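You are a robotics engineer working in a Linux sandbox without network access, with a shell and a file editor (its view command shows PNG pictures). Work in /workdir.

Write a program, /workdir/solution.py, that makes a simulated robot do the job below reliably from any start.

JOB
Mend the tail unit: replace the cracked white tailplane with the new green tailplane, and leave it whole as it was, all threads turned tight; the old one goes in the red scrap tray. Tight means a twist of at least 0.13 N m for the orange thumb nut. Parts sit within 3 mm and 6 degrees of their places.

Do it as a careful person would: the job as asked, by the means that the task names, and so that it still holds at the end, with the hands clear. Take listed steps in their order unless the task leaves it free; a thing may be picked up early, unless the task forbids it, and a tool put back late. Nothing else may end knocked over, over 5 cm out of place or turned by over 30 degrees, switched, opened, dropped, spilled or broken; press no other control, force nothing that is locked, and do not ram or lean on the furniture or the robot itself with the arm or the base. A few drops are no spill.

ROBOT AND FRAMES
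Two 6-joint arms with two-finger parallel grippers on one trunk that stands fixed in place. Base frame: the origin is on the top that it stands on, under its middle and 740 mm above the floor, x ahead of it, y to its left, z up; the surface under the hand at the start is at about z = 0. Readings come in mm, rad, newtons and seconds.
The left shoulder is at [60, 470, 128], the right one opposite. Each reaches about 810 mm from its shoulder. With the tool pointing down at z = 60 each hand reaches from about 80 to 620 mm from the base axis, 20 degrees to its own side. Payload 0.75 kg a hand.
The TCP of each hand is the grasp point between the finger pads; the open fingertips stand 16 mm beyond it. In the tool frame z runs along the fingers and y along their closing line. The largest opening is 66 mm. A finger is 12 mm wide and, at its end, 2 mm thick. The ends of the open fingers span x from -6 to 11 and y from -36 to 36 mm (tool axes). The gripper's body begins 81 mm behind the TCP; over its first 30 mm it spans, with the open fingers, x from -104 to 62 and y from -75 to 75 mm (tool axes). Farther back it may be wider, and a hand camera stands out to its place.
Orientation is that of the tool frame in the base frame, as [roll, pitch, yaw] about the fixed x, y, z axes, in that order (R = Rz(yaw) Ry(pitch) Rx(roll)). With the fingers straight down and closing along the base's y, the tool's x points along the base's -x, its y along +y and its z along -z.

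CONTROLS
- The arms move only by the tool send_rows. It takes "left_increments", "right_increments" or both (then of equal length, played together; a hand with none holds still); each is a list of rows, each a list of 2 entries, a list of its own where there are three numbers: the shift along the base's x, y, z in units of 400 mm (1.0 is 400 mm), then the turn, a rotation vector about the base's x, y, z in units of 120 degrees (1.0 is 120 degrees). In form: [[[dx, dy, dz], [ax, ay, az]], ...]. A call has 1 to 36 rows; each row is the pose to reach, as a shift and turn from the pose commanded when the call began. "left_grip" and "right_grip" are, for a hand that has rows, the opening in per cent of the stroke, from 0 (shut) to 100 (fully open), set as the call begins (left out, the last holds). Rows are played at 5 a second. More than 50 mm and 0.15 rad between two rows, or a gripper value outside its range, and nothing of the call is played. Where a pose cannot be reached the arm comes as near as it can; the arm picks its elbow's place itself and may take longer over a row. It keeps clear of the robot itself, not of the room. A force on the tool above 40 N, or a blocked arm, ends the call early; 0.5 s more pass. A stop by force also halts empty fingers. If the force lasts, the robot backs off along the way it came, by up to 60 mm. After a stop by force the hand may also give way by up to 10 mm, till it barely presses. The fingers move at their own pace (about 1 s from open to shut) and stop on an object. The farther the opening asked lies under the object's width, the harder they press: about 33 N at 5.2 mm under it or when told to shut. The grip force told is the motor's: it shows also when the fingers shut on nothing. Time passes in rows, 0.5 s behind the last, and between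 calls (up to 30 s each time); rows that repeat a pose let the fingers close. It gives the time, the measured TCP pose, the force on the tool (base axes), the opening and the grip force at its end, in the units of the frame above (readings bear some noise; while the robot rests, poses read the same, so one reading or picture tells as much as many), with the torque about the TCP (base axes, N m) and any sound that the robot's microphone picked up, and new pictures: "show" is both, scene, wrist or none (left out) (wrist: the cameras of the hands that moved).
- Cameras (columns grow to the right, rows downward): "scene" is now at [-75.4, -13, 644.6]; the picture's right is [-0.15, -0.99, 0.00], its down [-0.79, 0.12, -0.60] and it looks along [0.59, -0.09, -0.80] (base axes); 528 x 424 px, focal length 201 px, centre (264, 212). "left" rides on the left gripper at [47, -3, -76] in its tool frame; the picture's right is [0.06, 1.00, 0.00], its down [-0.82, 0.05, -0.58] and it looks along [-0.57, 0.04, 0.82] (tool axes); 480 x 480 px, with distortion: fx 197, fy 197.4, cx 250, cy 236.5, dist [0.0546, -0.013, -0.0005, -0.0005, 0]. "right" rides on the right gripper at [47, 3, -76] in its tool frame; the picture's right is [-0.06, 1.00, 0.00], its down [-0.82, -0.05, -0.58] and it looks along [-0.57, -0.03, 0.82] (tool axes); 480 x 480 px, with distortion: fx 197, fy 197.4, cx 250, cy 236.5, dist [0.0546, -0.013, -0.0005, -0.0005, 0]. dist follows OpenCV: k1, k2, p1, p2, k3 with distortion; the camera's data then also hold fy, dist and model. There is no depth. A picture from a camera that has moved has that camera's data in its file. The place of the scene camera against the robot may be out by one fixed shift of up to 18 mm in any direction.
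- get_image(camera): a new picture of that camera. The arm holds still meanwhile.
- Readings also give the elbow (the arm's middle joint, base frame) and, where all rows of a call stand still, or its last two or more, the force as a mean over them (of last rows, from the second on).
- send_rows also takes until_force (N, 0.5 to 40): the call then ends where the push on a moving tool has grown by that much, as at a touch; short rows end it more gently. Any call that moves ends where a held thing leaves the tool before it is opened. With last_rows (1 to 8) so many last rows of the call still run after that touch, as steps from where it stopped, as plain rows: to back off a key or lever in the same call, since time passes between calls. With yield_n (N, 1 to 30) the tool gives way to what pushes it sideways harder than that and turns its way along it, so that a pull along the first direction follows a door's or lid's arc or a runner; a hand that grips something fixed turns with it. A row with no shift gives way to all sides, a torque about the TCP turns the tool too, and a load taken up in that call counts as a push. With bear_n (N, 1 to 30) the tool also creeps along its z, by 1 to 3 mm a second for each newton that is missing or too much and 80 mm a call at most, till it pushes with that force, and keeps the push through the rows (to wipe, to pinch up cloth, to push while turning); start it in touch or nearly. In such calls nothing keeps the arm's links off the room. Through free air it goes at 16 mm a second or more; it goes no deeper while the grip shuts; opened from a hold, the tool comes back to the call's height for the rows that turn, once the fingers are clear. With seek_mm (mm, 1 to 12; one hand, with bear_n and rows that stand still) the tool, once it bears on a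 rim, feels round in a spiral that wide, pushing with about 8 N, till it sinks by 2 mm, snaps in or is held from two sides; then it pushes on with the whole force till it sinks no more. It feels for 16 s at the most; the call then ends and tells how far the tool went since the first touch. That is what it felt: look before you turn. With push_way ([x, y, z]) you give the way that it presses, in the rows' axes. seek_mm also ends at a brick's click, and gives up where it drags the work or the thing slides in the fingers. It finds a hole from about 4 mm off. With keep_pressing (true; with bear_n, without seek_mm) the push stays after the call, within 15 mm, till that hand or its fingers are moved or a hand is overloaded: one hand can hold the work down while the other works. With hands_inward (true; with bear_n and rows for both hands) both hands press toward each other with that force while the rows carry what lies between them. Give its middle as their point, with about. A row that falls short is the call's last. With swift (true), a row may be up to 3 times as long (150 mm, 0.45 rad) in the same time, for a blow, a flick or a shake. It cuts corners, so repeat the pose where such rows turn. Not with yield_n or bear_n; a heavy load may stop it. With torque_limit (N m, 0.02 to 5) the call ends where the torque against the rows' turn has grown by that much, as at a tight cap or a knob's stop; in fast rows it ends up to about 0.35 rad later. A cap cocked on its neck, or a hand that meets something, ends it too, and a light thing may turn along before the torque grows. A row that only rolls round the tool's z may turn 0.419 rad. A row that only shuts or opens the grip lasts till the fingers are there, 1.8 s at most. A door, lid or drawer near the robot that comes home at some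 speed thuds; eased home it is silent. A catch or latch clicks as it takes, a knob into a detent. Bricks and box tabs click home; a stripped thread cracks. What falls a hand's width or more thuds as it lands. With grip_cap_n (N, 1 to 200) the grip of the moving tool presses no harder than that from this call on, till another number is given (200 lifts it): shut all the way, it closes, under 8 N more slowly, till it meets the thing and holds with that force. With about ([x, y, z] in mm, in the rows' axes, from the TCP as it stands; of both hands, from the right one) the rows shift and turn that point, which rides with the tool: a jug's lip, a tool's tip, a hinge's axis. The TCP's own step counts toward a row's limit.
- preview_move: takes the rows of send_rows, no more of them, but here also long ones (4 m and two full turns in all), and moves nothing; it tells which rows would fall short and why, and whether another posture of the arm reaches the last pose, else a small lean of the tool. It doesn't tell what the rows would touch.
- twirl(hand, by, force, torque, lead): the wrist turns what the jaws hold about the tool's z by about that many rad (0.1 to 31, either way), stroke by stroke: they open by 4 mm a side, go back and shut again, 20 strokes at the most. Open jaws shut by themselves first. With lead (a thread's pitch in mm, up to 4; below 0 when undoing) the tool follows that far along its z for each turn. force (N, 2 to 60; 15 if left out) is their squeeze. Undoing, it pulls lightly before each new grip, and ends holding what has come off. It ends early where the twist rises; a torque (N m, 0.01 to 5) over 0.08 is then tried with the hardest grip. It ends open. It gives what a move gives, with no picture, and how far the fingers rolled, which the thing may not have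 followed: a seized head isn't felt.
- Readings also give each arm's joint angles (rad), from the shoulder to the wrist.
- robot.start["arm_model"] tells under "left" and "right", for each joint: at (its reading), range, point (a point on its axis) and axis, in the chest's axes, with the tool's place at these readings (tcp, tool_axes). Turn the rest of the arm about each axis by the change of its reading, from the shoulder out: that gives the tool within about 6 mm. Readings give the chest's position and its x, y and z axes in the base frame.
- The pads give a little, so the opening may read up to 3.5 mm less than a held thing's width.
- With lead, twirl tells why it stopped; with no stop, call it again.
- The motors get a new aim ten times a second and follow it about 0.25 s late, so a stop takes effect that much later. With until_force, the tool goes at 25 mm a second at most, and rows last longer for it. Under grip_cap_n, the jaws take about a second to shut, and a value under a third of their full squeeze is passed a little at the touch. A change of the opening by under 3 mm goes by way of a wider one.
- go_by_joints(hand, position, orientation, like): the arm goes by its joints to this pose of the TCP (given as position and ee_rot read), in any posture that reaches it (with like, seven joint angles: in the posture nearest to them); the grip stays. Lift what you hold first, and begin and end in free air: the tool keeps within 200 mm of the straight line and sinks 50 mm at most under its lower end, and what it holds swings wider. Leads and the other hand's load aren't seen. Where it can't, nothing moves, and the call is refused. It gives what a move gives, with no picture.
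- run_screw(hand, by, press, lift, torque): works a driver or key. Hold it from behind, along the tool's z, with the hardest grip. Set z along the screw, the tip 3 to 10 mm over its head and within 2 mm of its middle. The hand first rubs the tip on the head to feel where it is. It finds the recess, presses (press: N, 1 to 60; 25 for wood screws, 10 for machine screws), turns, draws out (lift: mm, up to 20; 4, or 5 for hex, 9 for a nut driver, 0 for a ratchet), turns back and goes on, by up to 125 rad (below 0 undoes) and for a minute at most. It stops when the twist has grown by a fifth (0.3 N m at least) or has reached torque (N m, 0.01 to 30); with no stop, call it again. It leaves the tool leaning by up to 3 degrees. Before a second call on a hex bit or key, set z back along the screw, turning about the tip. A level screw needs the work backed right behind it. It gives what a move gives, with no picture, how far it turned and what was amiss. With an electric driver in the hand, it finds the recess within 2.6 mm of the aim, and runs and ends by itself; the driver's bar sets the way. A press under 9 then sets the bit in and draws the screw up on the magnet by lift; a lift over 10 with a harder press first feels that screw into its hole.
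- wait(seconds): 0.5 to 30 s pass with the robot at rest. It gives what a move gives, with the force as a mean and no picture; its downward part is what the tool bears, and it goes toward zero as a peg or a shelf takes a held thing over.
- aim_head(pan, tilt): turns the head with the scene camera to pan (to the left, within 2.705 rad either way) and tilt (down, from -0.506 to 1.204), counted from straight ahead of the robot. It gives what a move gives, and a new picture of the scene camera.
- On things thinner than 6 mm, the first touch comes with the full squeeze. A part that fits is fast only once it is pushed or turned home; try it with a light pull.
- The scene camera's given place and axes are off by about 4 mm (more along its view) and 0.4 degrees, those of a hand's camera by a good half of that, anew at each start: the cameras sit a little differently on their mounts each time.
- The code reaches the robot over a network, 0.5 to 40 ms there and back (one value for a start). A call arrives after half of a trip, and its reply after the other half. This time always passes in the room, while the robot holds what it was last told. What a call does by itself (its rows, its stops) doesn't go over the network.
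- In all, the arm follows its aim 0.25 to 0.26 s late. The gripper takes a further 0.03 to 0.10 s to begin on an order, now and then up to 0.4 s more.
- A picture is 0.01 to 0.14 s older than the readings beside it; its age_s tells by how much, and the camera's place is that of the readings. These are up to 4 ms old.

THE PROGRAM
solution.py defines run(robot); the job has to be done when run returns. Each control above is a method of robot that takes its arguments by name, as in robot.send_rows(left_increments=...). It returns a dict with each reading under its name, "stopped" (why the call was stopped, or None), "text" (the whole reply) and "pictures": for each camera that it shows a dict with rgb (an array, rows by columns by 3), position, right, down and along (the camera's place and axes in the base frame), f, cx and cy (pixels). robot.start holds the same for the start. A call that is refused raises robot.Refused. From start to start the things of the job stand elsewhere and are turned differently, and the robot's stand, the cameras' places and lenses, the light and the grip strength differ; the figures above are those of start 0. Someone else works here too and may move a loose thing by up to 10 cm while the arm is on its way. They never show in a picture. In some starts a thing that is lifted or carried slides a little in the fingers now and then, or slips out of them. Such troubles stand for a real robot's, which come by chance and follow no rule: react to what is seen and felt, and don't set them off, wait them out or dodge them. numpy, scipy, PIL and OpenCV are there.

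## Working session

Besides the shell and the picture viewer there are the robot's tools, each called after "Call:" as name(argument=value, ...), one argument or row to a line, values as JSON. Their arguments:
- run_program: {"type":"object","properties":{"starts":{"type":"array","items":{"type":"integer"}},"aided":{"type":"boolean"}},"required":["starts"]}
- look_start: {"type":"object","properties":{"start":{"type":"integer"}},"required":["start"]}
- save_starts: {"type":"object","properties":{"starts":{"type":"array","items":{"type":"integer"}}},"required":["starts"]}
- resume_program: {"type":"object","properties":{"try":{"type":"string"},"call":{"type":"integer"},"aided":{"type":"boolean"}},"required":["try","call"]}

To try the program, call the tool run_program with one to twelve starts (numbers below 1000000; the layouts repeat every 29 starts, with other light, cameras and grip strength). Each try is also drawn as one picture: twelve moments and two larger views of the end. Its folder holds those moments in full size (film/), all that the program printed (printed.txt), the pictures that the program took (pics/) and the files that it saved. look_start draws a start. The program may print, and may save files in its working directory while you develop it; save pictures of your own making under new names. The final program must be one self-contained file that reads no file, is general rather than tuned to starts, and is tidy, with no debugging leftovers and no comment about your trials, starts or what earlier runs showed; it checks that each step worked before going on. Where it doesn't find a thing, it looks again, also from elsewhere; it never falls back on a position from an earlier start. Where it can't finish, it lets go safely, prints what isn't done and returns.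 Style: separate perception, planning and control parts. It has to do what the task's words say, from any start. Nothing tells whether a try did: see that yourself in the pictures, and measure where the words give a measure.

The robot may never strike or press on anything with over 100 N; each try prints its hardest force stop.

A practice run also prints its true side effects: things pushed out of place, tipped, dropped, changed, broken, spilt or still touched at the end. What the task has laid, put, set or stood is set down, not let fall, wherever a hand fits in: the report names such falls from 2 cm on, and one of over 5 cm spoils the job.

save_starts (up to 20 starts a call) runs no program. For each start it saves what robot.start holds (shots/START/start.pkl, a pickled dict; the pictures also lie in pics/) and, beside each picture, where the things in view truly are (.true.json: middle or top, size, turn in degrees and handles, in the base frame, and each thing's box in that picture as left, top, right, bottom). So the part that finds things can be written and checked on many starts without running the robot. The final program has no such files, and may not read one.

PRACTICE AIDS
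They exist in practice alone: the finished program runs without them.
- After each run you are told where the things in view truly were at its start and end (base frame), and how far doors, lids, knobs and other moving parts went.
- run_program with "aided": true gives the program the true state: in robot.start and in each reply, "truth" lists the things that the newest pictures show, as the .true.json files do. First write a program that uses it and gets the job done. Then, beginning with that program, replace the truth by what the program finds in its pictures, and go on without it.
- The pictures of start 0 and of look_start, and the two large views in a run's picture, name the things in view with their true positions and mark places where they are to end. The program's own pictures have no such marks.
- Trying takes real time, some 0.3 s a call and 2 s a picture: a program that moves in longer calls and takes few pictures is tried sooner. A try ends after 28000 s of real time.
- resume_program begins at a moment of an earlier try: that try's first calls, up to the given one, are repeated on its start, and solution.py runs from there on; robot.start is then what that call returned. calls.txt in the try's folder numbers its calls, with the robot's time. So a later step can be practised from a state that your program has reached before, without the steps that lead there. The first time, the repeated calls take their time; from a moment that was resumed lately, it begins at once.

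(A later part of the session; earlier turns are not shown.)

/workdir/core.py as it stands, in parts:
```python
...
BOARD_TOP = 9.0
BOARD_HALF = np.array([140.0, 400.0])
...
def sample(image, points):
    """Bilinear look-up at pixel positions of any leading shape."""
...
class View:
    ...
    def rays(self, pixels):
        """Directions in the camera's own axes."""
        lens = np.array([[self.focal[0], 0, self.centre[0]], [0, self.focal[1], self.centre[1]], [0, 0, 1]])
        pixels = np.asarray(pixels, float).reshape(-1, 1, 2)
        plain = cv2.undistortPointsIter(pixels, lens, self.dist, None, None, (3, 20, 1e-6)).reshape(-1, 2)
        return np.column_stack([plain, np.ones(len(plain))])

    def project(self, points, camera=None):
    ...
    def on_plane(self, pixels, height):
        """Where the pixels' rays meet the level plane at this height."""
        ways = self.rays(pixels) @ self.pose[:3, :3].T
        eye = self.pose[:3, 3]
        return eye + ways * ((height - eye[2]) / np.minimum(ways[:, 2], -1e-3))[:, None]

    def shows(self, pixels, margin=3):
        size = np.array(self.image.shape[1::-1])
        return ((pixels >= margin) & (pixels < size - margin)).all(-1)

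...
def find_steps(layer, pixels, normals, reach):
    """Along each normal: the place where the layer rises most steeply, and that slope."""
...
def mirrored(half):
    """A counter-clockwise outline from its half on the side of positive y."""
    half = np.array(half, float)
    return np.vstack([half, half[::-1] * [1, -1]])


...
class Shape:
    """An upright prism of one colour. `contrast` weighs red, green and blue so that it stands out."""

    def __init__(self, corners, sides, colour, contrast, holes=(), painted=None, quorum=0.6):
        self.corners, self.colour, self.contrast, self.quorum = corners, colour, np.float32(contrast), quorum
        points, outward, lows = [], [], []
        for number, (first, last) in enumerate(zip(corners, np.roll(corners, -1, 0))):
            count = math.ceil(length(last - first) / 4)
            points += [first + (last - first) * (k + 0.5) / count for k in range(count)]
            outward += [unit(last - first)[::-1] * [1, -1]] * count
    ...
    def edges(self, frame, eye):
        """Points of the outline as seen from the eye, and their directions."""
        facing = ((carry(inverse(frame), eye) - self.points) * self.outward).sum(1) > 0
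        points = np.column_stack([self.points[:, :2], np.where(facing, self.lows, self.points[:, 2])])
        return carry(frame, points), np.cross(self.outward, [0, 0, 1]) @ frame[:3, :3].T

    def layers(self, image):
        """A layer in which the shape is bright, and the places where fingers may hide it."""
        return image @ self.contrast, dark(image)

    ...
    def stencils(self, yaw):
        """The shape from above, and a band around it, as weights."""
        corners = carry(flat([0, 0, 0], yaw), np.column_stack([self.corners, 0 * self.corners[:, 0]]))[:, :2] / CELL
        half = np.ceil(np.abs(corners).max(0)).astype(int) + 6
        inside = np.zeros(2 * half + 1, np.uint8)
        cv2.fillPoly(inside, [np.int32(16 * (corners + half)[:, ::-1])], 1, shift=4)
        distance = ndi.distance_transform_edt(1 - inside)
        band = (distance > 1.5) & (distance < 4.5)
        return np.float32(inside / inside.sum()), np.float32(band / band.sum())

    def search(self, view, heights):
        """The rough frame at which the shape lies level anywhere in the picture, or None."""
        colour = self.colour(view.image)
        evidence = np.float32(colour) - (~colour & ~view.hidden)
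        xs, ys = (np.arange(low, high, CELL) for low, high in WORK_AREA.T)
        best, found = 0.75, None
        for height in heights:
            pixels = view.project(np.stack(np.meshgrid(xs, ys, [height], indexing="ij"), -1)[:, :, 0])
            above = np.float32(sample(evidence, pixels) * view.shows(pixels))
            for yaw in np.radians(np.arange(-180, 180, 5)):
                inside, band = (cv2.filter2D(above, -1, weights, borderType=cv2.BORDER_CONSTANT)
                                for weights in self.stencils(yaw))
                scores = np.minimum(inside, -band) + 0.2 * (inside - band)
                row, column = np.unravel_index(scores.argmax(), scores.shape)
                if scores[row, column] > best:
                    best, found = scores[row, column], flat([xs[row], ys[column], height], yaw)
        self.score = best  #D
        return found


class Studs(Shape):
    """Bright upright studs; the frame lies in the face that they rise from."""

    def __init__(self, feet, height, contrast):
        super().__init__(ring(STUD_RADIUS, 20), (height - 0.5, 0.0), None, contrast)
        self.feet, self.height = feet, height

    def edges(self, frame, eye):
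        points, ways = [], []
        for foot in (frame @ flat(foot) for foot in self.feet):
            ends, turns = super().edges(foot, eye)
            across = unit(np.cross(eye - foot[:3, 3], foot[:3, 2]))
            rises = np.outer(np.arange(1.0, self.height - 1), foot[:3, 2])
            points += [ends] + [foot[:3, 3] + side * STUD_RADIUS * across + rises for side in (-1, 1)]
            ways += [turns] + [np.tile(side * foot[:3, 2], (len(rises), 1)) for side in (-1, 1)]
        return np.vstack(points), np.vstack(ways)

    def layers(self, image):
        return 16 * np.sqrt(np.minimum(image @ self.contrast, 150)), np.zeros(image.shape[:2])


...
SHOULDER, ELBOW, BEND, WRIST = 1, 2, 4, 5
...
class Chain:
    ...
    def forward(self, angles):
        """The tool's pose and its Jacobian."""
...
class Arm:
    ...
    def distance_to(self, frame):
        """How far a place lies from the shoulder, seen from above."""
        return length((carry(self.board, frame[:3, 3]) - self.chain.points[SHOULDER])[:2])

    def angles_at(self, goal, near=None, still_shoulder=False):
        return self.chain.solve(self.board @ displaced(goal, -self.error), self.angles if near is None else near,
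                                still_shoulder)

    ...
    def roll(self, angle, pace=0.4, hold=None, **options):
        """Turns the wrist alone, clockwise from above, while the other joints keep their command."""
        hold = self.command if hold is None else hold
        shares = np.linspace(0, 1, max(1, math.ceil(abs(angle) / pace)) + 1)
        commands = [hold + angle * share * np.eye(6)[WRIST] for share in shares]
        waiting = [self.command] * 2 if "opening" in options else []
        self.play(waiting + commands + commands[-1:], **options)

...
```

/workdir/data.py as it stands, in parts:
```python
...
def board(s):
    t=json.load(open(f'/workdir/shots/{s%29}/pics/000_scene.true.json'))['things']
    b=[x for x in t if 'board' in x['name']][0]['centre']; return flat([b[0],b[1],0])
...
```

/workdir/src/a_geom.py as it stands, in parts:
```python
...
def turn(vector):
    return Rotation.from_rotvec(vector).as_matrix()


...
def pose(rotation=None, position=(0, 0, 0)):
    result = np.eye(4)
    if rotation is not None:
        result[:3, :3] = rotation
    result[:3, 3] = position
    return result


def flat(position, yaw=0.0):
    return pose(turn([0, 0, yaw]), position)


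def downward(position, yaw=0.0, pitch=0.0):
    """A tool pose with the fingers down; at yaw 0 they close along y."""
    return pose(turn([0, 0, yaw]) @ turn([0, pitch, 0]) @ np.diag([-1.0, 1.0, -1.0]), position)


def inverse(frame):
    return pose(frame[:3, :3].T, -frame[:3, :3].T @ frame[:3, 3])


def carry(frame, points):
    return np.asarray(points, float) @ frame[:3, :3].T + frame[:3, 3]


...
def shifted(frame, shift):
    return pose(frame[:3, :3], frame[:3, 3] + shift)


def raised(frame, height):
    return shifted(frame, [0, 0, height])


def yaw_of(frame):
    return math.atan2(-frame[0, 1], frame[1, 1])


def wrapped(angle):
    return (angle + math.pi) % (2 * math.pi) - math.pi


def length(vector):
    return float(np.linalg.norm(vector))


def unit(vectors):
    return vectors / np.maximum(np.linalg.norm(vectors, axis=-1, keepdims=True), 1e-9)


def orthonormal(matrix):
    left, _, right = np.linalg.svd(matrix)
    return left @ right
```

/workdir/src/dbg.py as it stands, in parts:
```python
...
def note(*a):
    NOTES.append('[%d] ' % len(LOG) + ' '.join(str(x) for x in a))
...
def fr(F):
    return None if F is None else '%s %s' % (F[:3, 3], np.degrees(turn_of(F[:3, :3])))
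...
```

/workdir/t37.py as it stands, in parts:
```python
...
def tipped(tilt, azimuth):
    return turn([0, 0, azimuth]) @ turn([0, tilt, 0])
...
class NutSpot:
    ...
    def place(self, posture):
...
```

```bash
cd /workdir; python3 - <<'E'
import re
p='src/a_geom.py'; s=open(p).read()
s=s.replace('''def downward(position, yaw=0.0, pitch=0.0):
    """A tool pose with the fingers down; at yaw 0 they close along y."""
    return pose(turn([0, 0, yaw]) @ turn([0, pitch, 0]) @ np.diag([-1.0, 1.0, -1.0]), position)
''','''def tipped(pitch, yaw):
    return turn([0, 0, yaw]) @ turn([0, pitch, 0])


def downward(position, yaw=0.0, pitch=0.0):
    """A tool pose with the fingers down; at yaw 0 they close along y. A pitch below 0 lowers the camera."""
    return pose(tipped(pitch, yaw) @ np.diag([-1.0, 1.0, -1.0]), position)
''')
s=s.replace('''def yaw_of(frame):''','''def levelled(frame, height):
    return flat([frame[0, 3], frame[1, 3], height], yaw_of(frame))


def tilt_of(frame):
    return math.acos(np.clip(frame[2, 2], -1, 1))


def yaw_of(frame):''')
s=s.replace('''def orthonormal(matrix):''','''def apart(one, other):
    return length(one[:3, 3] - other[:3, 3])


def orthonormal(matrix):''')
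open(p,'w').write(s)
E
cat > src/c_things.py <<'E'


# ----------------------------------------------------------------------------
# Perception: the things of the job (a thing's frame lies in the middle of its top)
# ----------------------------------------------------------------------------

NUT_HEIGHT = 14.0
PLANE_THICKNESS = 7.0
HOLES = np.array([[0.0, -26.0, 0.0], [0.0, 26.0, 0.0]])
STUD_RADIUS = 2.5
STUD_HEIGHT = 19.0
TRAY_HEIGHT = 30.0
TRAY_FLOOR = 4.0
WORK_AREA = np.array([[-260.0, -540.0], [220.0, 540.0]])
CELL = 2.5


def ring(radius, count=48):
    angles = np.linspace(0, 2 * math.pi, count, endpoint=False)
    return radius * np.column_stack([np.cos(angles), np.sin(angles)])


def at_height(points, height):
    return np.column_stack([points, np.full(len(points), height)])


def mirrored(half):
    """A counter-clockwise outline from its half on the side of positive y."""
    half = np.array(half, float)
    return np.vstack([half, half[::-1] * [1, -1]])


def hue_mask(image, hues, saturation, brightness):
    hue, strength, value = np.moveaxis(cv2.cvtColor(cv2.GaussianBlur(image, (0, 0), 0.8), cv2.COLOR_RGB2HSV), 2, 0)
    return ((hue - hues[0]) % 360 < hues[1] - hues[0]) & (strength > saturation) & (value > brightness)


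def orange(image):
    glaring = ndi.binary_erosion(hue_mask(image, (11, 33), 0.28, 150))
    return hue_mask(image, (11, 30), 0.55, 35) | glaring


def red(image):
    return hue_mask(image, (-10, 11), 0.55, 40)


def green(image):
    return hue_mask(image, (62, 100), 0.55, 35)


def white(image):
    return ~hue_mask(image, (0, 360), 0.42, 0) & (image[..., 0] > np.maximum(image[..., 2], 105))


def dark(image):
    return cv2.GaussianBlur(image, (0, 0), 0.8).max(2) < 62


def bare_board(view):
    """An image that is 1 where the board's own colour shows, -1 on other things, and 0 on the fingers."""
    smooth = cv2.medianBlur(view.image, 5) + 1
    tint = np.log(smooth[..., 2:] / smooth[..., :2])
    spots = np.mgrid[-130:131:10, -390:391:10].reshape(2, -1).T
    pixels = view.project(at_height(spots, BOARD_TOP))
    tints = sample(tint, pixels[view.shows(pixels) & (sample(np.float32(view.hidden), pixels) < 0.5)])
    usual = np.median(tints[tints[:, 0] >= np.median(tints[:, 0])], 0) if len(tints) else np.full(2, np.inf)
    return np.where((tint > usual - [0.2, 0.15]).all(2), 1.0, -1.0) * ~view.hidden


class Shape:
    """An upright prism of one colour. `contrast` weighs red, green and blue so that it stands out."""

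    def __init__(self, name, corners, sides, colour, contrast, holes=(), painted=None, quorum=0.6):
        self.name, self.corners, self.colour, self.quorum = name, corners, colour, quorum
        self.contrast = np.float32(contrast)
        points, outward, lows = [], [], []
        for number, (first, last) in enumerate(zip(corners, np.roll(corners, -1, 0))):
            count = math.ceil(length(last - first) / 4)
            points += [first + (last - first) * (k + 0.5) / count for k in range(count)]
            outward += [unit(last - first)[::-1] * [1, -1]] * count
            lows += [sides[number != painted]] * count
        self.rim = slice(len(points))
        for centre, radius in holes:
            points += list(centre + ring(radius, 20))
            outward += list(-ring(1.0, 20))
            lows += [sides[0]] * 20
        self.points, self.outward, self.lows = at_height(points, sides[0]), at_height(outward, 0.0), np.array(lows)

    def edges(self, frame, eye):
        """Points of the outline as seen from the eye, and their directions."""
        facing = ((carry(inverse(frame), eye) - self.points) * self.outward).sum(1) > 0
        points = np.column_stack([self.points[:, :2], np.where(facing, self.lows, self.points[:, 2])])
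        return carry(frame, points), np.cross(self.outward, [0, 0, 1]) @ frame[:3, :3].T

    def layers(self, image):
        """A layer in which the shape is bright, and the places where fingers may hide it."""
        return image @ self.contrast, dark(image) & ~self.colour(image)

    def fit(self, view, guess, play, reach=8.0):
        """The frame that lays the outline on the picture's edges, and the share of it that agrees.

        `play` tells how far each shift and turn (in the guess's axes) may differ from the guess.
        """
        layer, hidden = self.layers(view.image)
        play = np.maximum(play, [0.01] * 3 + [1e-4] * 3)
        step = np.zeros(6)

        def placed(trial):
            return guess @ pose(turn(trial[3:]), trial[:3])

        for reach in (reach, (reach + 3) / 2, 3.0, 2.5):
            frame = placed(step)
            points, ways = self.edges(frame, view.pose[:3, 3])
            pixels, normals = view.outline(points, ways)
            found, slope = find_steps(layer, pixels, normals, reach)
            visible = view.shows(pixels) & (sample(np.float32(hidden), pixels + 2 * normals) < 0.5)
            clear = visible & (slope > 4)
            if clear.sum() < 20:
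                return guess, 0.0
            local = carry(inverse(frame), points)

            def misfit(trial):
                gaps = ((found - view.project(carry(placed(trial), local))) * normals).sum(1)
                return np.r_[gaps * clear, 0.3 * trial / play]

            result = least_squares(misfit, step, loss="soft_l1" if reach > 3 else "cauchy", f_scale=reach / 6,
                                   x_scale=np.minimum(play, [1, 1, 1, 0.02, 0.02, 0.02]), max_nfev=12)
            step = result.x
        return placed(step), (clear & (np.abs(result.fun[:-6]) < 0.9)).sum() / max(visible.sum(), 30)

    def evidence(self, view):
        """An image that is 1 on the shape's colour, -1 elsewhere, and 0 on the fingers."""
        colour = self.colour(view.image)
        return np.float32(colour) - (~colour & ~view.hidden)

    def match(self, view, guess, play):
        """The frame near the guess at which the outline best parts the shape's colour from the rest."""
        evidence, chance = self.evidence(view), np.random.default_rng(0)
        outline = carry(inverse(guess), self.edges(guess, view.pose[:3, 3])[0])[self.rim]
        probes = np.vstack([(outline + reach * self.outward[self.rim])[::2] for reach in (-7, -2, 2, 7)])
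        weights = np.repeat([1, 1, -1, -1], len(probes) // 4)
        steps = chance.normal(0, play, (600, 6))
        for blur in np.geomspace(5, 0.8, 12):
            points = probes @ turn(steps[:, 3:]).transpose(0, 2, 1) + steps[:, None, :3]
            pixels = view.project(carry(guess, points))
            scores = (sample(cv2.GaussianBlur(evidence, (0, 0), blur), pixels) * view.shows(pixels)) @ weights
            best = steps[np.argsort(-scores)[:40]]
            steps = best.mean(0) + 0.25 * chance.normal(size=(300, len(best))) @ (best - best.mean(0))
        return guess @ pose(turn(best.mean(0)[3:]), best.mean(0)[:3])

    def locate(self, view, guess, play, reach=8.0):
        """The shape's frame near the guess, or None."""
        frame, share = self.fit(view, guess, play, reach)
        if share < 0.85 and self.colour is not None:
            matched = self.fit(view, self.match(view, guess, play), play, 5.0)
            frame, share = matched if matched[1] > share + 0.05 else (frame, share)
        self.share = share  #D
        return frame if share >= self.quorum else None

    def stencils(self, yaw):
        """The shape from above, and a band around it, as weights."""
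        corners = carry(flat([0, 0, 0], yaw), at_height(self.corners, 0.0))[:, :2] / CELL
        half = np.ceil(np.abs(corners).max(0)).astype(int) + 6
        inside = np.zeros(2 * half + 1, np.uint8)
        cv2.fillPoly(inside, [np.int32(16 * (corners + half)[:, ::-1])], 1, shift=4)
        distance = ndi.distance_transform_edt(1 - inside)
        band = (distance > 1.5) & (distance < 4.5)
        return np.float32(inside / inside.sum()), np.float32(band / band.sum())

    def search(self, view, heights):
        """The rough frame at which the shape lies level anywhere in the picture, or None."""
        evidence = self.evidence(view)
        xs, ys = (np.arange(low, high, CELL) for low, high in WORK_AREA.T)
        best, found = 0.6, None
        for height in heights:
            pixels = view.project(np.stack(np.meshgrid(xs, ys, [height], indexing="ij"), -1)[:, :, 0])
            above = np.float32(sample(evidence, pixels) * view.shows(pixels))
            for yaw in np.radians(np.arange(-180, 180, 5)):
                inside, band = (cv2.filter2D(above, -1, weights, borderType=cv2.BORDER_CONSTANT)
                                for weights in self.stencils(yaw))
                scores = np.minimum(inside, -band) + 0.2 * (inside - band)
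                row, column = np.unravel_index(scores.argmax(), scores.shape)
                if scores[row, column] > best:
                    best, found = scores[row, column], flat([xs[row], ys[column], height], yaw)
        self.score = best  #D
        return found


class Studs(Shape):
    """Bright upright studs; the frame lies in the face that they rise from."""

    def __init__(self, feet, height, contrast):
        super().__init__("stud", ring(STUD_RADIUS, 20), (height - 0.5, 0.0), None, contrast, quorum=0.55)
        self.feet, self.height = feet, height

    def edges(self, frame, eye):
        points, ways = [], []
        for foot in (frame @ flat(foot) for foot in self.feet):
            ends, turns = super().edges(foot, eye)
            across = unit(np.cross(eye - foot[:3, 3], foot[:3, 2]))
            rises = np.outer(np.arange(1.0, self.height - 1), foot[:3, 2])
            points += [ends] + [foot[:3, 3] + side * STUD_RADIUS * across + rises for side in (-1, 1)]
            ways += [turns] + [np.tile(side * foot[:3, 2], (len(rises), 1)) for side in (-1, 1)]
        return np.vstack(points), np.vstack(ways)

    def layers(self, image):
        return 16 * np.sqrt(np.minimum(image @ self.contrast, 150)), np.zeros(image.shape[:2])


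PLANE_OUTLINE = [(26, 40), (20, 127.5), (2, 130), (-11, 124), (-19, 100), (-26, 40)]
PLANE_HOLES = [(hole[:2], 2.8) for hole in HOLES]
NUT = Shape("thumb nut", ring(10.5), (0, -10), orange, (1, -1, 0))
OLD_PLANE = Shape("white tailplane", mirrored(PLANE_OUTLINE), (0, -PLANE_THICKNESS), white, (0.7, 0.3, 0),
                  holes=PLANE_HOLES, quorum=0.35)
NEW_PLANE = Shape("green tailplane", mirrored([(12, 128.5)] + PLANE_OUTLINE[2:]), (0, -PLANE_THICKNESS), green,
                  (-0.5, 1, -0.5), holes=PLANE_HOLES, painted=9, quorum=0.45)
BARE_STUDS = Studs(HOLES, STUD_HEIGHT, (1, 0, 0))
STUD_END = Studs(np.zeros((1, 3)), STUD_HEIGHT - PLANE_THICKNESS, (0, 0, 1))
TRAY = Shape("scrap tray", mirrored([(52.5, 150), (47.5, 155), (-47.5, 155), (-52.5, 150)]), (0, -TRAY_HEIGHT), red,
             (1, -1, 0))
NUT_BODY = [np.vstack([at_height(ring(radius, 24), height) for height in ends])
            for radius, ends in ((10.5, (0, -10)), (6.5, (-10, -NUT_HEIGHT)))]
NUT_POSTURES = [tipped(0, 0), tipped(math.pi, 0)] + [
    tipped(tilt, yaw) for tilt in (math.pi / 4, math.pi / 2) for yaw in np.radians(np.arange(0, 360, 10))]


class OrangeSpot:
    """An orange patch of a picture. Compared with drawings of a nut, it tells how and where one lies."""

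    SIZE = 48

    def __init__(self, view, mask):
        self.area = int(mask.sum())
        self.middle = np.array(ndi.center_of_mass(mask))[::-1]
        self.way, beside, below = unit(view.rays(self.middle + [[0, 0], [1, 0], [0, 1]]) @ view.pose[:3, :3].T)
        self.eye = view.pose[:3, 3]
        self.distance = math.sqrt(365 / (self.area * length(np.cross(beside - self.way, below - self.way))))
        across = unit(np.cross(self.way, [0, 1, 0]))
        self.axes = np.array([across, np.cross(self.way, across)])
        self.gain = 1.4 * self.distance
        cells = (np.stack(np.meshgrid(*[np.arange(self.SIZE)] * 2), -1) - self.SIZE / 2) / self.gain
        pixels = view.project(self.eye + self.distance * (self.way + cells @ self.axes))
        self.outline = sample(np.float32(mask), pixels)
        light = sample(view.image[..., 0], pixels) / np.median(view.image[mask][:, 0])
        core = sample(ndi.distance_transform_edt(mask), pixels) > 0.17 * math.sqrt(self.area)
        self.patch = self.outline * np.where(core, np.minimum(light / 0.85, 1), 1)

    def draw(self, frame):
        """A nut's outline in this patch, and the same with its dark bore."""
        canvas, drawings = np.zeros((4 * self.SIZE, 4 * self.SIZE), np.float32), []
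        bore = at_height(ring(2.6, 16), -NUT_HEIGHT * (frame[:3, 2] @ self.way > 0))
        for points, shade in ((NUT_BODY[0], 1.0), (NUT_BODY[1], 1.0), (bore, 0.3)):
            ways = carry(frame, points) - self.eye
            cells = ways @ self.axes.T / (ways @ self.way)[:, None] * self.gain + self.SIZE / 2
            cv2.fillConvexPoly(canvas, cv2.convexHull(np.int32(64 * cells + 24)), shade, shift=4)
            drawings.append(cv2.resize(canvas, None, fx=0.25, fy=0.25, interpolation=cv2.INTER_AREA))
        return drawings[1:]

    def compare(self, posture):
        """How much a nut in this posture differs from the patch, and the frame where it fits best."""
        middle = self.eye + self.distance * self.way
        for _ in range(3):
            frame = pose(posture, middle + 5 * posture[:, 2])
            outline, patch = self.draw(frame)
            shift = np.subtract(ndi.center_of_mass(self.outline), ndi.center_of_mass(outline))[::-1]
            middle = middle + shift @ self.axes * length(middle - self.eye) / self.gain
            middle = self.eye + (middle - self.eye) * math.sqrt(outline.sum() / self.outline.sum())
        return (cv2.GaussianBlur(np.float32(patch - self.patch), (0, 0), 1.0) ** 2).sum() / self.outline.sum(), frame

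    def as_nut(self):
        """The frame of the nut that the patch shows, or None. A nut that seems near the board lies on it."""
        difference, frame = min((self.compare(posture) for posture in NUT_POSTURES), key=lambda result: result[0])
        gap = carry(frame, np.vstack(NUT_BODY))[:, 2].min() - BOARD_TOP
        if abs(gap) < 0.055 * self.distance:
            frame = shifted(frame, -gap * self.way / self.way[2])
        self.difference = difference  #D
        return frame if difference < 0.06 else None


def orange_spots(view):
    """The orange patches that may be nuts lying about the work place."""
    labels, count = ndi.label(ndi.binary_fill_holes(orange(view.image)))
    sizes = np.bincount(labels.ravel())
    spots = [OrangeSpot(view, labels == number) for number in range(1, count + 1) if 50 < sizes[number] < 6000]
    places = [spot.eye + spot.distance * spot.way for spot in spots]
    return [spot for spot, place in zip(spots, places)
            if -25 < place[2] < 130 and ((place[:2] > WORK_AREA[0]) & (place[:2] < WORK_AREA[1])).all()]


def nut_pair(view, height):
    """The frame between two upright nuts that stand as far apart as the studs, or None."""
    guesses = [flat(view.on_plane(spot.middle, height - 5)[0] + [0, 0, 5]) for spot in orange_spots(view)]
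    fits = [NUT.fit(view, guess, [20, 20, 0, 0, 0, 0], 5) for guess in guesses]
    for one, other in itertools.combinations([frame for frame, share in fits if share > NUT.quorum], 2):
        if abs(apart(one, other) - length(HOLES[1] - HOLES[0])) < 3:
            way = (one - other)[:3, 3] * np.sign((one - other)[1, 3])
            return flat((one + other)[:3, 3] / 2, math.atan2(-way[0], way[1]))
    return None
E
cat > src/d_plan.py <<'E'


# ----------------------------------------------------------------------------
# Planning: what stands where, grasps, places and the choice of the arm (in the board's frame)
# ----------------------------------------------------------------------------

STUDS_ON_BOARD = np.array([-20.0, 0.0])
SADDLE_TOP = 79.0
PLANE_TOP = SADDLE_TOP + PLANE_THICKNESS
NUT_TOP = PLANE_TOP + NUT_HEIGHT
RACK_TOP = 29.0
PITCH = 0.8
THREAD = 6 * 2 * math.pi
CLEAR_HEIGHT = 175.0
NUT_OPENING = 34.0
NUT_DEPTH = 5.5
STROKE = 66.0

# Boxes, each from its lowest to its highest corner, in the frame of the thing that they make up.
BOOM_BOXES = [((-19, -37, -12), (19, 37, 0)), ((-3, -29, 0), (3, 29, STUD_HEIGHT)), ((-115, -6, -22), (128, 6, -6)),
              ((-88, -15, -62), (-62, 15, 0)), ((-100, -50, -70), (0, 50, -62)), ((68, -4, -15), (128, 4, 68))]
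PLANE_BOXES = [((-26, -130, -PLANE_THICKNESS), (26, 130, 0))]
TRAY_BOXES = [((-53, -155, -TRAY_HEIGHT), (-49, 155, 0)), ((49, -155, -TRAY_HEIGHT), (53, 155, 0)),
              ((-53, -155, -TRAY_HEIGHT), (53, -151, 0)), ((-53, 151, -TRAY_HEIGHT), (53, 155, 0))]
RACK_BOXES = [((-22, y - 5, -27), (22, y + 5, -PLANE_THICKNESS)) for y in (-65, 65)]
LEAFLET_BOXES = [((175, -240, 0), (400, 240, 270))]


class Trouble(Exception):
    """A step did not go as planned."""


class OutOfReach(Trouble):
    """A thing is nowhere in sight, or lies where the fingers don't fit."""


class Part:
    """A loose thing of the job. `frame` is where it was last seen; `lost` tells that it may be elsewhere."""

    def __init__(self, shape, stud=None):
        self.shape, self.frame, self.lost = shape, None, True
        self.stud = stud
        self.screwed = None if stud is None else THREAD


class Scene:
    """What is known of the work place. A nut's `screwed` is its turn onto the stud, None when it is off."""

    def __init__(self):
        self.saddle = self.tray = self.rack = None
        self.nuts = [Part(NUT, stud) for stud in HOLES]
        self.old, self.new = Part(OLD_PLANE), Part(NEW_PLANE)
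        self.fitted = self.old

    @property
    def seat(self):
        return raised(self.saddle, PLANE_THICKNESS)

    def stud_of(self, nut):
        """Where the nut's stud rises from the plane."""
        return self.seat @ flat(nut.stud)

    def on_stud(self, nut, screwed):
        """The nut's frame when it is screwed on that far."""
        return raised(self.stud_of(nut), NUT_HEIGHT + PITCH * np.clip(THREAD - screwed, 0, THREAD) / (2 * math.pi))

    def in_tray(self, points):
        return self.tray is not None and (np.abs(carry(inverse(self.tray), points)[..., :2]) < [52, 155]).all()

    def floor_under(self, frame):
        if self.in_tray(frame[:3, 3]):
            return BOARD_TOP + TRAY_FLOOR
        return BOARD_TOP if (np.abs(frame[:2, 3]) < BOARD_HALF + 10).all() else 0.0

    def obstacles(self, besides):
        """Frames with their boxes, of all that a hand must keep clear of."""
        things = [(self.saddle, BOOM_BOXES), (self.tray, TRAY_BOXES), (self.rack, RACK_BOXES),
                  (np.eye(4), LEAFLET_BOXES)]
        things += [(self.seat if plane is self.fitted else plane.frame, PLANE_BOXES)
                   for plane in (self.old, self.new) if plane is not besides]
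        return [(frame, np.array(boxes, float)) for frame, boxes in things if frame is not None]


def over(thing, height, yaw=0.0):
    """The tool pose with the fingers straight down, this far above a thing's top."""
    return downward(thing[:3, 3] + [0, 0, height], yaw)


def backed(goal, distance):
    return shifted(goal, -distance * goal[:3, 2])


def overhead(goal):
    return raised(goal, max(0.0, CLEAR_HEIGHT - goal[2, 3]))


def fingertips(opening):
    return np.array([[x, y, 16] for x in (-2, 9) for y in (-opening / 2, opening / 2)])


def above_floor(goal, floor, opening):
    """The tool pose, raised as far as is needed to keep the fingertips off a floor."""
    return raised(goal, max(0.0, floor + 1 - carry(goal, fingertips(opening))[:, 2].min()))


def hand_points(opening):
    """Points on the fingers and on the underside of the gripper's body, in the tool frame."""
    tip, root = np.array([[-2, 0, 16], [9, 2.4, 16]]), np.array([[-29, 8, -60], [23, 33, -60]])
    corners = np.array(list(itertools.product((0, 0.5, 1), (0, 1), (0,))))
    finger = np.vstack([low + corners * (high - low) for low, high in np.linspace(tip, root, 12)]) + [0, opening / 2, 0]
    body = at_height(np.mgrid[-104:63:15, -75:76:15].reshape(2, -1).T, -78.0)
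    return np.vstack([finger, finger * [1, -1, 1], body])


def crowding(goal, opening, obstacles):
    """By how many millimetres the hand comes too near to something on its way down to the goal."""
    way = [goal, backed(goal, 10)] + [raised(backed(goal, 22), height) for height in (0, 15, 30, 50, 75)]
    points = np.vstack([carry(frame, hand_points(opening)) for frame in way])
    gap = np.inf
    for frame, boxes in obstacles:
        local = carry(inverse(frame), points)[:, None]
        gap = min(gap, np.maximum(boxes[:, 0] - local, local - boxes[:, 1]).max(2).min())
    return max(0.0, 4 - gap)


def strain(arm, *goals):
    """How far the arm passes its comfortable limits at these poses and when lifted clear above them."""
    worst = 0.0
    for goal, bent in [(goal, 1.0) for goal in goals] + [(overhead(goal), 0.6) for goal in goals]:
        angles = arm.angles_at(goal)
        short = apart(arm.board @ goal, arm.chain.forward(angles)[0]) / 30 - 1
        worst = max(worst, short, bent - angles[ELBOW], abs(angles[BEND] - 0.9) - 1.1, abs(wrapped(angles[WRIST])) - 2.8)
    return worst


def cheapest(options, further_cost):
    """The option (cost, ...) that costs least in all; the further cost is reckoned only where it can matter."""
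    best = (math.inf,)
    for cost, *option in sorted(options, key=lambda option: option[0]):
        if cost >= best[0]:
            break
        best = min(best, (cost + further_cost(*option), *option), key=lambda option: option[0])
    return best


def home(arm):
    return downward([20, 280 * arm.sign, 230])


def lookouts(arm):
    """Poses from which the hand's camera sees its half of the board and the table around it."""
    places = ((0, 250), (-70, 230), (-50, 130), (-130, 130), (-130, 330), (100, 150), (100, 330))
    return [downward([x, y * arm.sign, 260]) for x, y in places]


def nearest_arm(arms, *places):
    return min(arms, key=lambda arm: max(arm.distance_to(place) for place in places))


def parking_spots(arm):
    """Places for a nut on the arm's side of the board, the best first."""
    places = ((-35, 220), (-35, 290), (-35, 170), (-100, 290), (-100, 220), (-100, 140))
    return [flat([x, y * arm.sign, BOARD_TOP + NUT_HEIGHT]) for x, y in places]


def bareness(view, bare, points):
    """From -1 to 1: how much of the board at these points the picture shows to be free."""
    pixels = view.project(at_height(points[:, :2], BOARD_TOP))
    return (sample(bare, pixels) * view.shows(pixels)).mean()


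def upright_pitch(held):
    """The hand's pitch that stands a held nut up, as far as the gripper's body stays off the board."""
    angle = math.atan2(held[0, 2], -held[2, 2])
    return float(np.clip(angle - 2 * math.pi * (angle > 2), -0.84, 0.45))


def nut_grasp(arms, scene, nut, view):
    """The arm and the tool pose that take a nut by its head, so that the hand can stand it up."""
    axis, head = nut.frame[:3, 2], carry(nut.frame, [0, 0, -5])
    obstacles, floor, bare = scene.obstacles(nut), scene.floor_under(nut.frame), bare_board(view)
    first = math.atan2(axis[1], axis[0]) if math.hypot(*axis[:2]) > 0.3 else 0.0
    options = []
    for yaw, pitch in itertools.product(first + np.radians(np.arange(0, 360, 15)), (0, 0.22, 0.44, -0.22, -0.44, -0.8)):
        goal = above_floor(backed(downward(head, yaw, pitch), NUT_DEPTH + 5), floor, NUT_OPENING)
        held = inverse(goal) @ nut.frame
        if abs(held[1, 2]) < 0.15:
            tilt = tilt_of(downward([0, 0, 0], 0, upright_pitch(held)) @ held)
            tips = np.vstack([carry(goal, fingertips(opening)) for opening in (NUT_OPENING, NUT_OPENING + 8)])
            footing = max(0.0, 0.7 - bareness(view, bare, tips)) * (floor == BOARD_TOP)
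            cost = abs(pitch) + 0.1 * abs(wrapped(yaw)) + 3 * max(0.0, tilt - 0.4) + 0.3 * footing
            options += [(cost + 0.002 * arm.distance_to(scene.stud_of(nut)), arm, goal) for arm in arms]
    _, arm, goal = cheapest(options, lambda arm, goal: 2 * crowding(goal, NUT_OPENING, obstacles) + 20 * strain(arm, goal))
    if crowding(goal, NUT_OPENING, obstacles) > 5 or strain(arm, goal) > 0.5:
        raise OutOfReach("a thumb nut lies where the fingers don't fit")
    return arm, goal


def chord_grasp(end, span, lean):
    """A tool pose in a plane's frame: the fingers span the chord, with the camera toward one end."""
    return pose(turn([-end * lean, 0, 0]), [0, span * end, 5.5]) @ downward([0, 0, 0], -end * math.pi / 2)


def plane_grasp(arms, scene, plane, target, usual_only=False):
    """The arm, and its tool pose in the plane's frame, that can take a plane to the target.

    The usual grasp lies beside the boom and leans outward, which lengthens the reach.
    """
    obstacles, floor = scene.obstacles(plane), scene.floor_under(plane.frame)
    choices = [(16, 0.25), (16, 0.4)] if usual_only else itertools.product((16, -16, 45, -45, 70, -70),
                                                                          (0.25, 0.45, 0.65, 0, -0.25))
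    options = []
    for (span, lean), arm, end in itertools.product(choices, arms, (1, -1)):
        wanted = plane.frame @ chord_grasp(end, span, lean)
        goal = above_floor(wanted, floor, STROKE)
        inward = end * arm.sign * target[1, 1] < 0
        cost = abs(lean - 0.25) + abs(span - 16) / 100 + inward + apart(goal, wanted) / 5 + max(0, 0.8 + goal[2, 2]) * 20
        options.append((cost, arm, inverse(plane.frame) @ goal))

    def hindrance(arm, grasp):
        return crowding(plane.frame @ grasp, STROKE, obstacles) + 10 * strain(arm, plane.frame @ grasp, target @ grasp)

    cost, arm, grasp = cheapest(options, hindrance)
    note('  plane grasp', arm.side, fr(grasp), 'cost %.2f' % cost, 'crowd %.1f' % crowding(plane.frame @ grasp, STROKE, obstacles))  #D
    if cost > (3.5 if usual_only else 12):
        raise OutOfReach(f"the {plane.shape.name} lies where the fingers don't fit")
    return arm, grasp


def tray_place(tray, plane):
    """Where a plane lies in the middle of the tray, turned as little as possible."""
    yaw = yaw_of(plane) + wrapped(2 * (yaw_of(tray) - yaw_of(plane))) / 2
    return flat(tray[:3, 3] + [0, 0, TRAY_FLOOR + PLANE_THICKNESS - TRAY_HEIGHT], yaw)
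E
```

```text
(no output)
```

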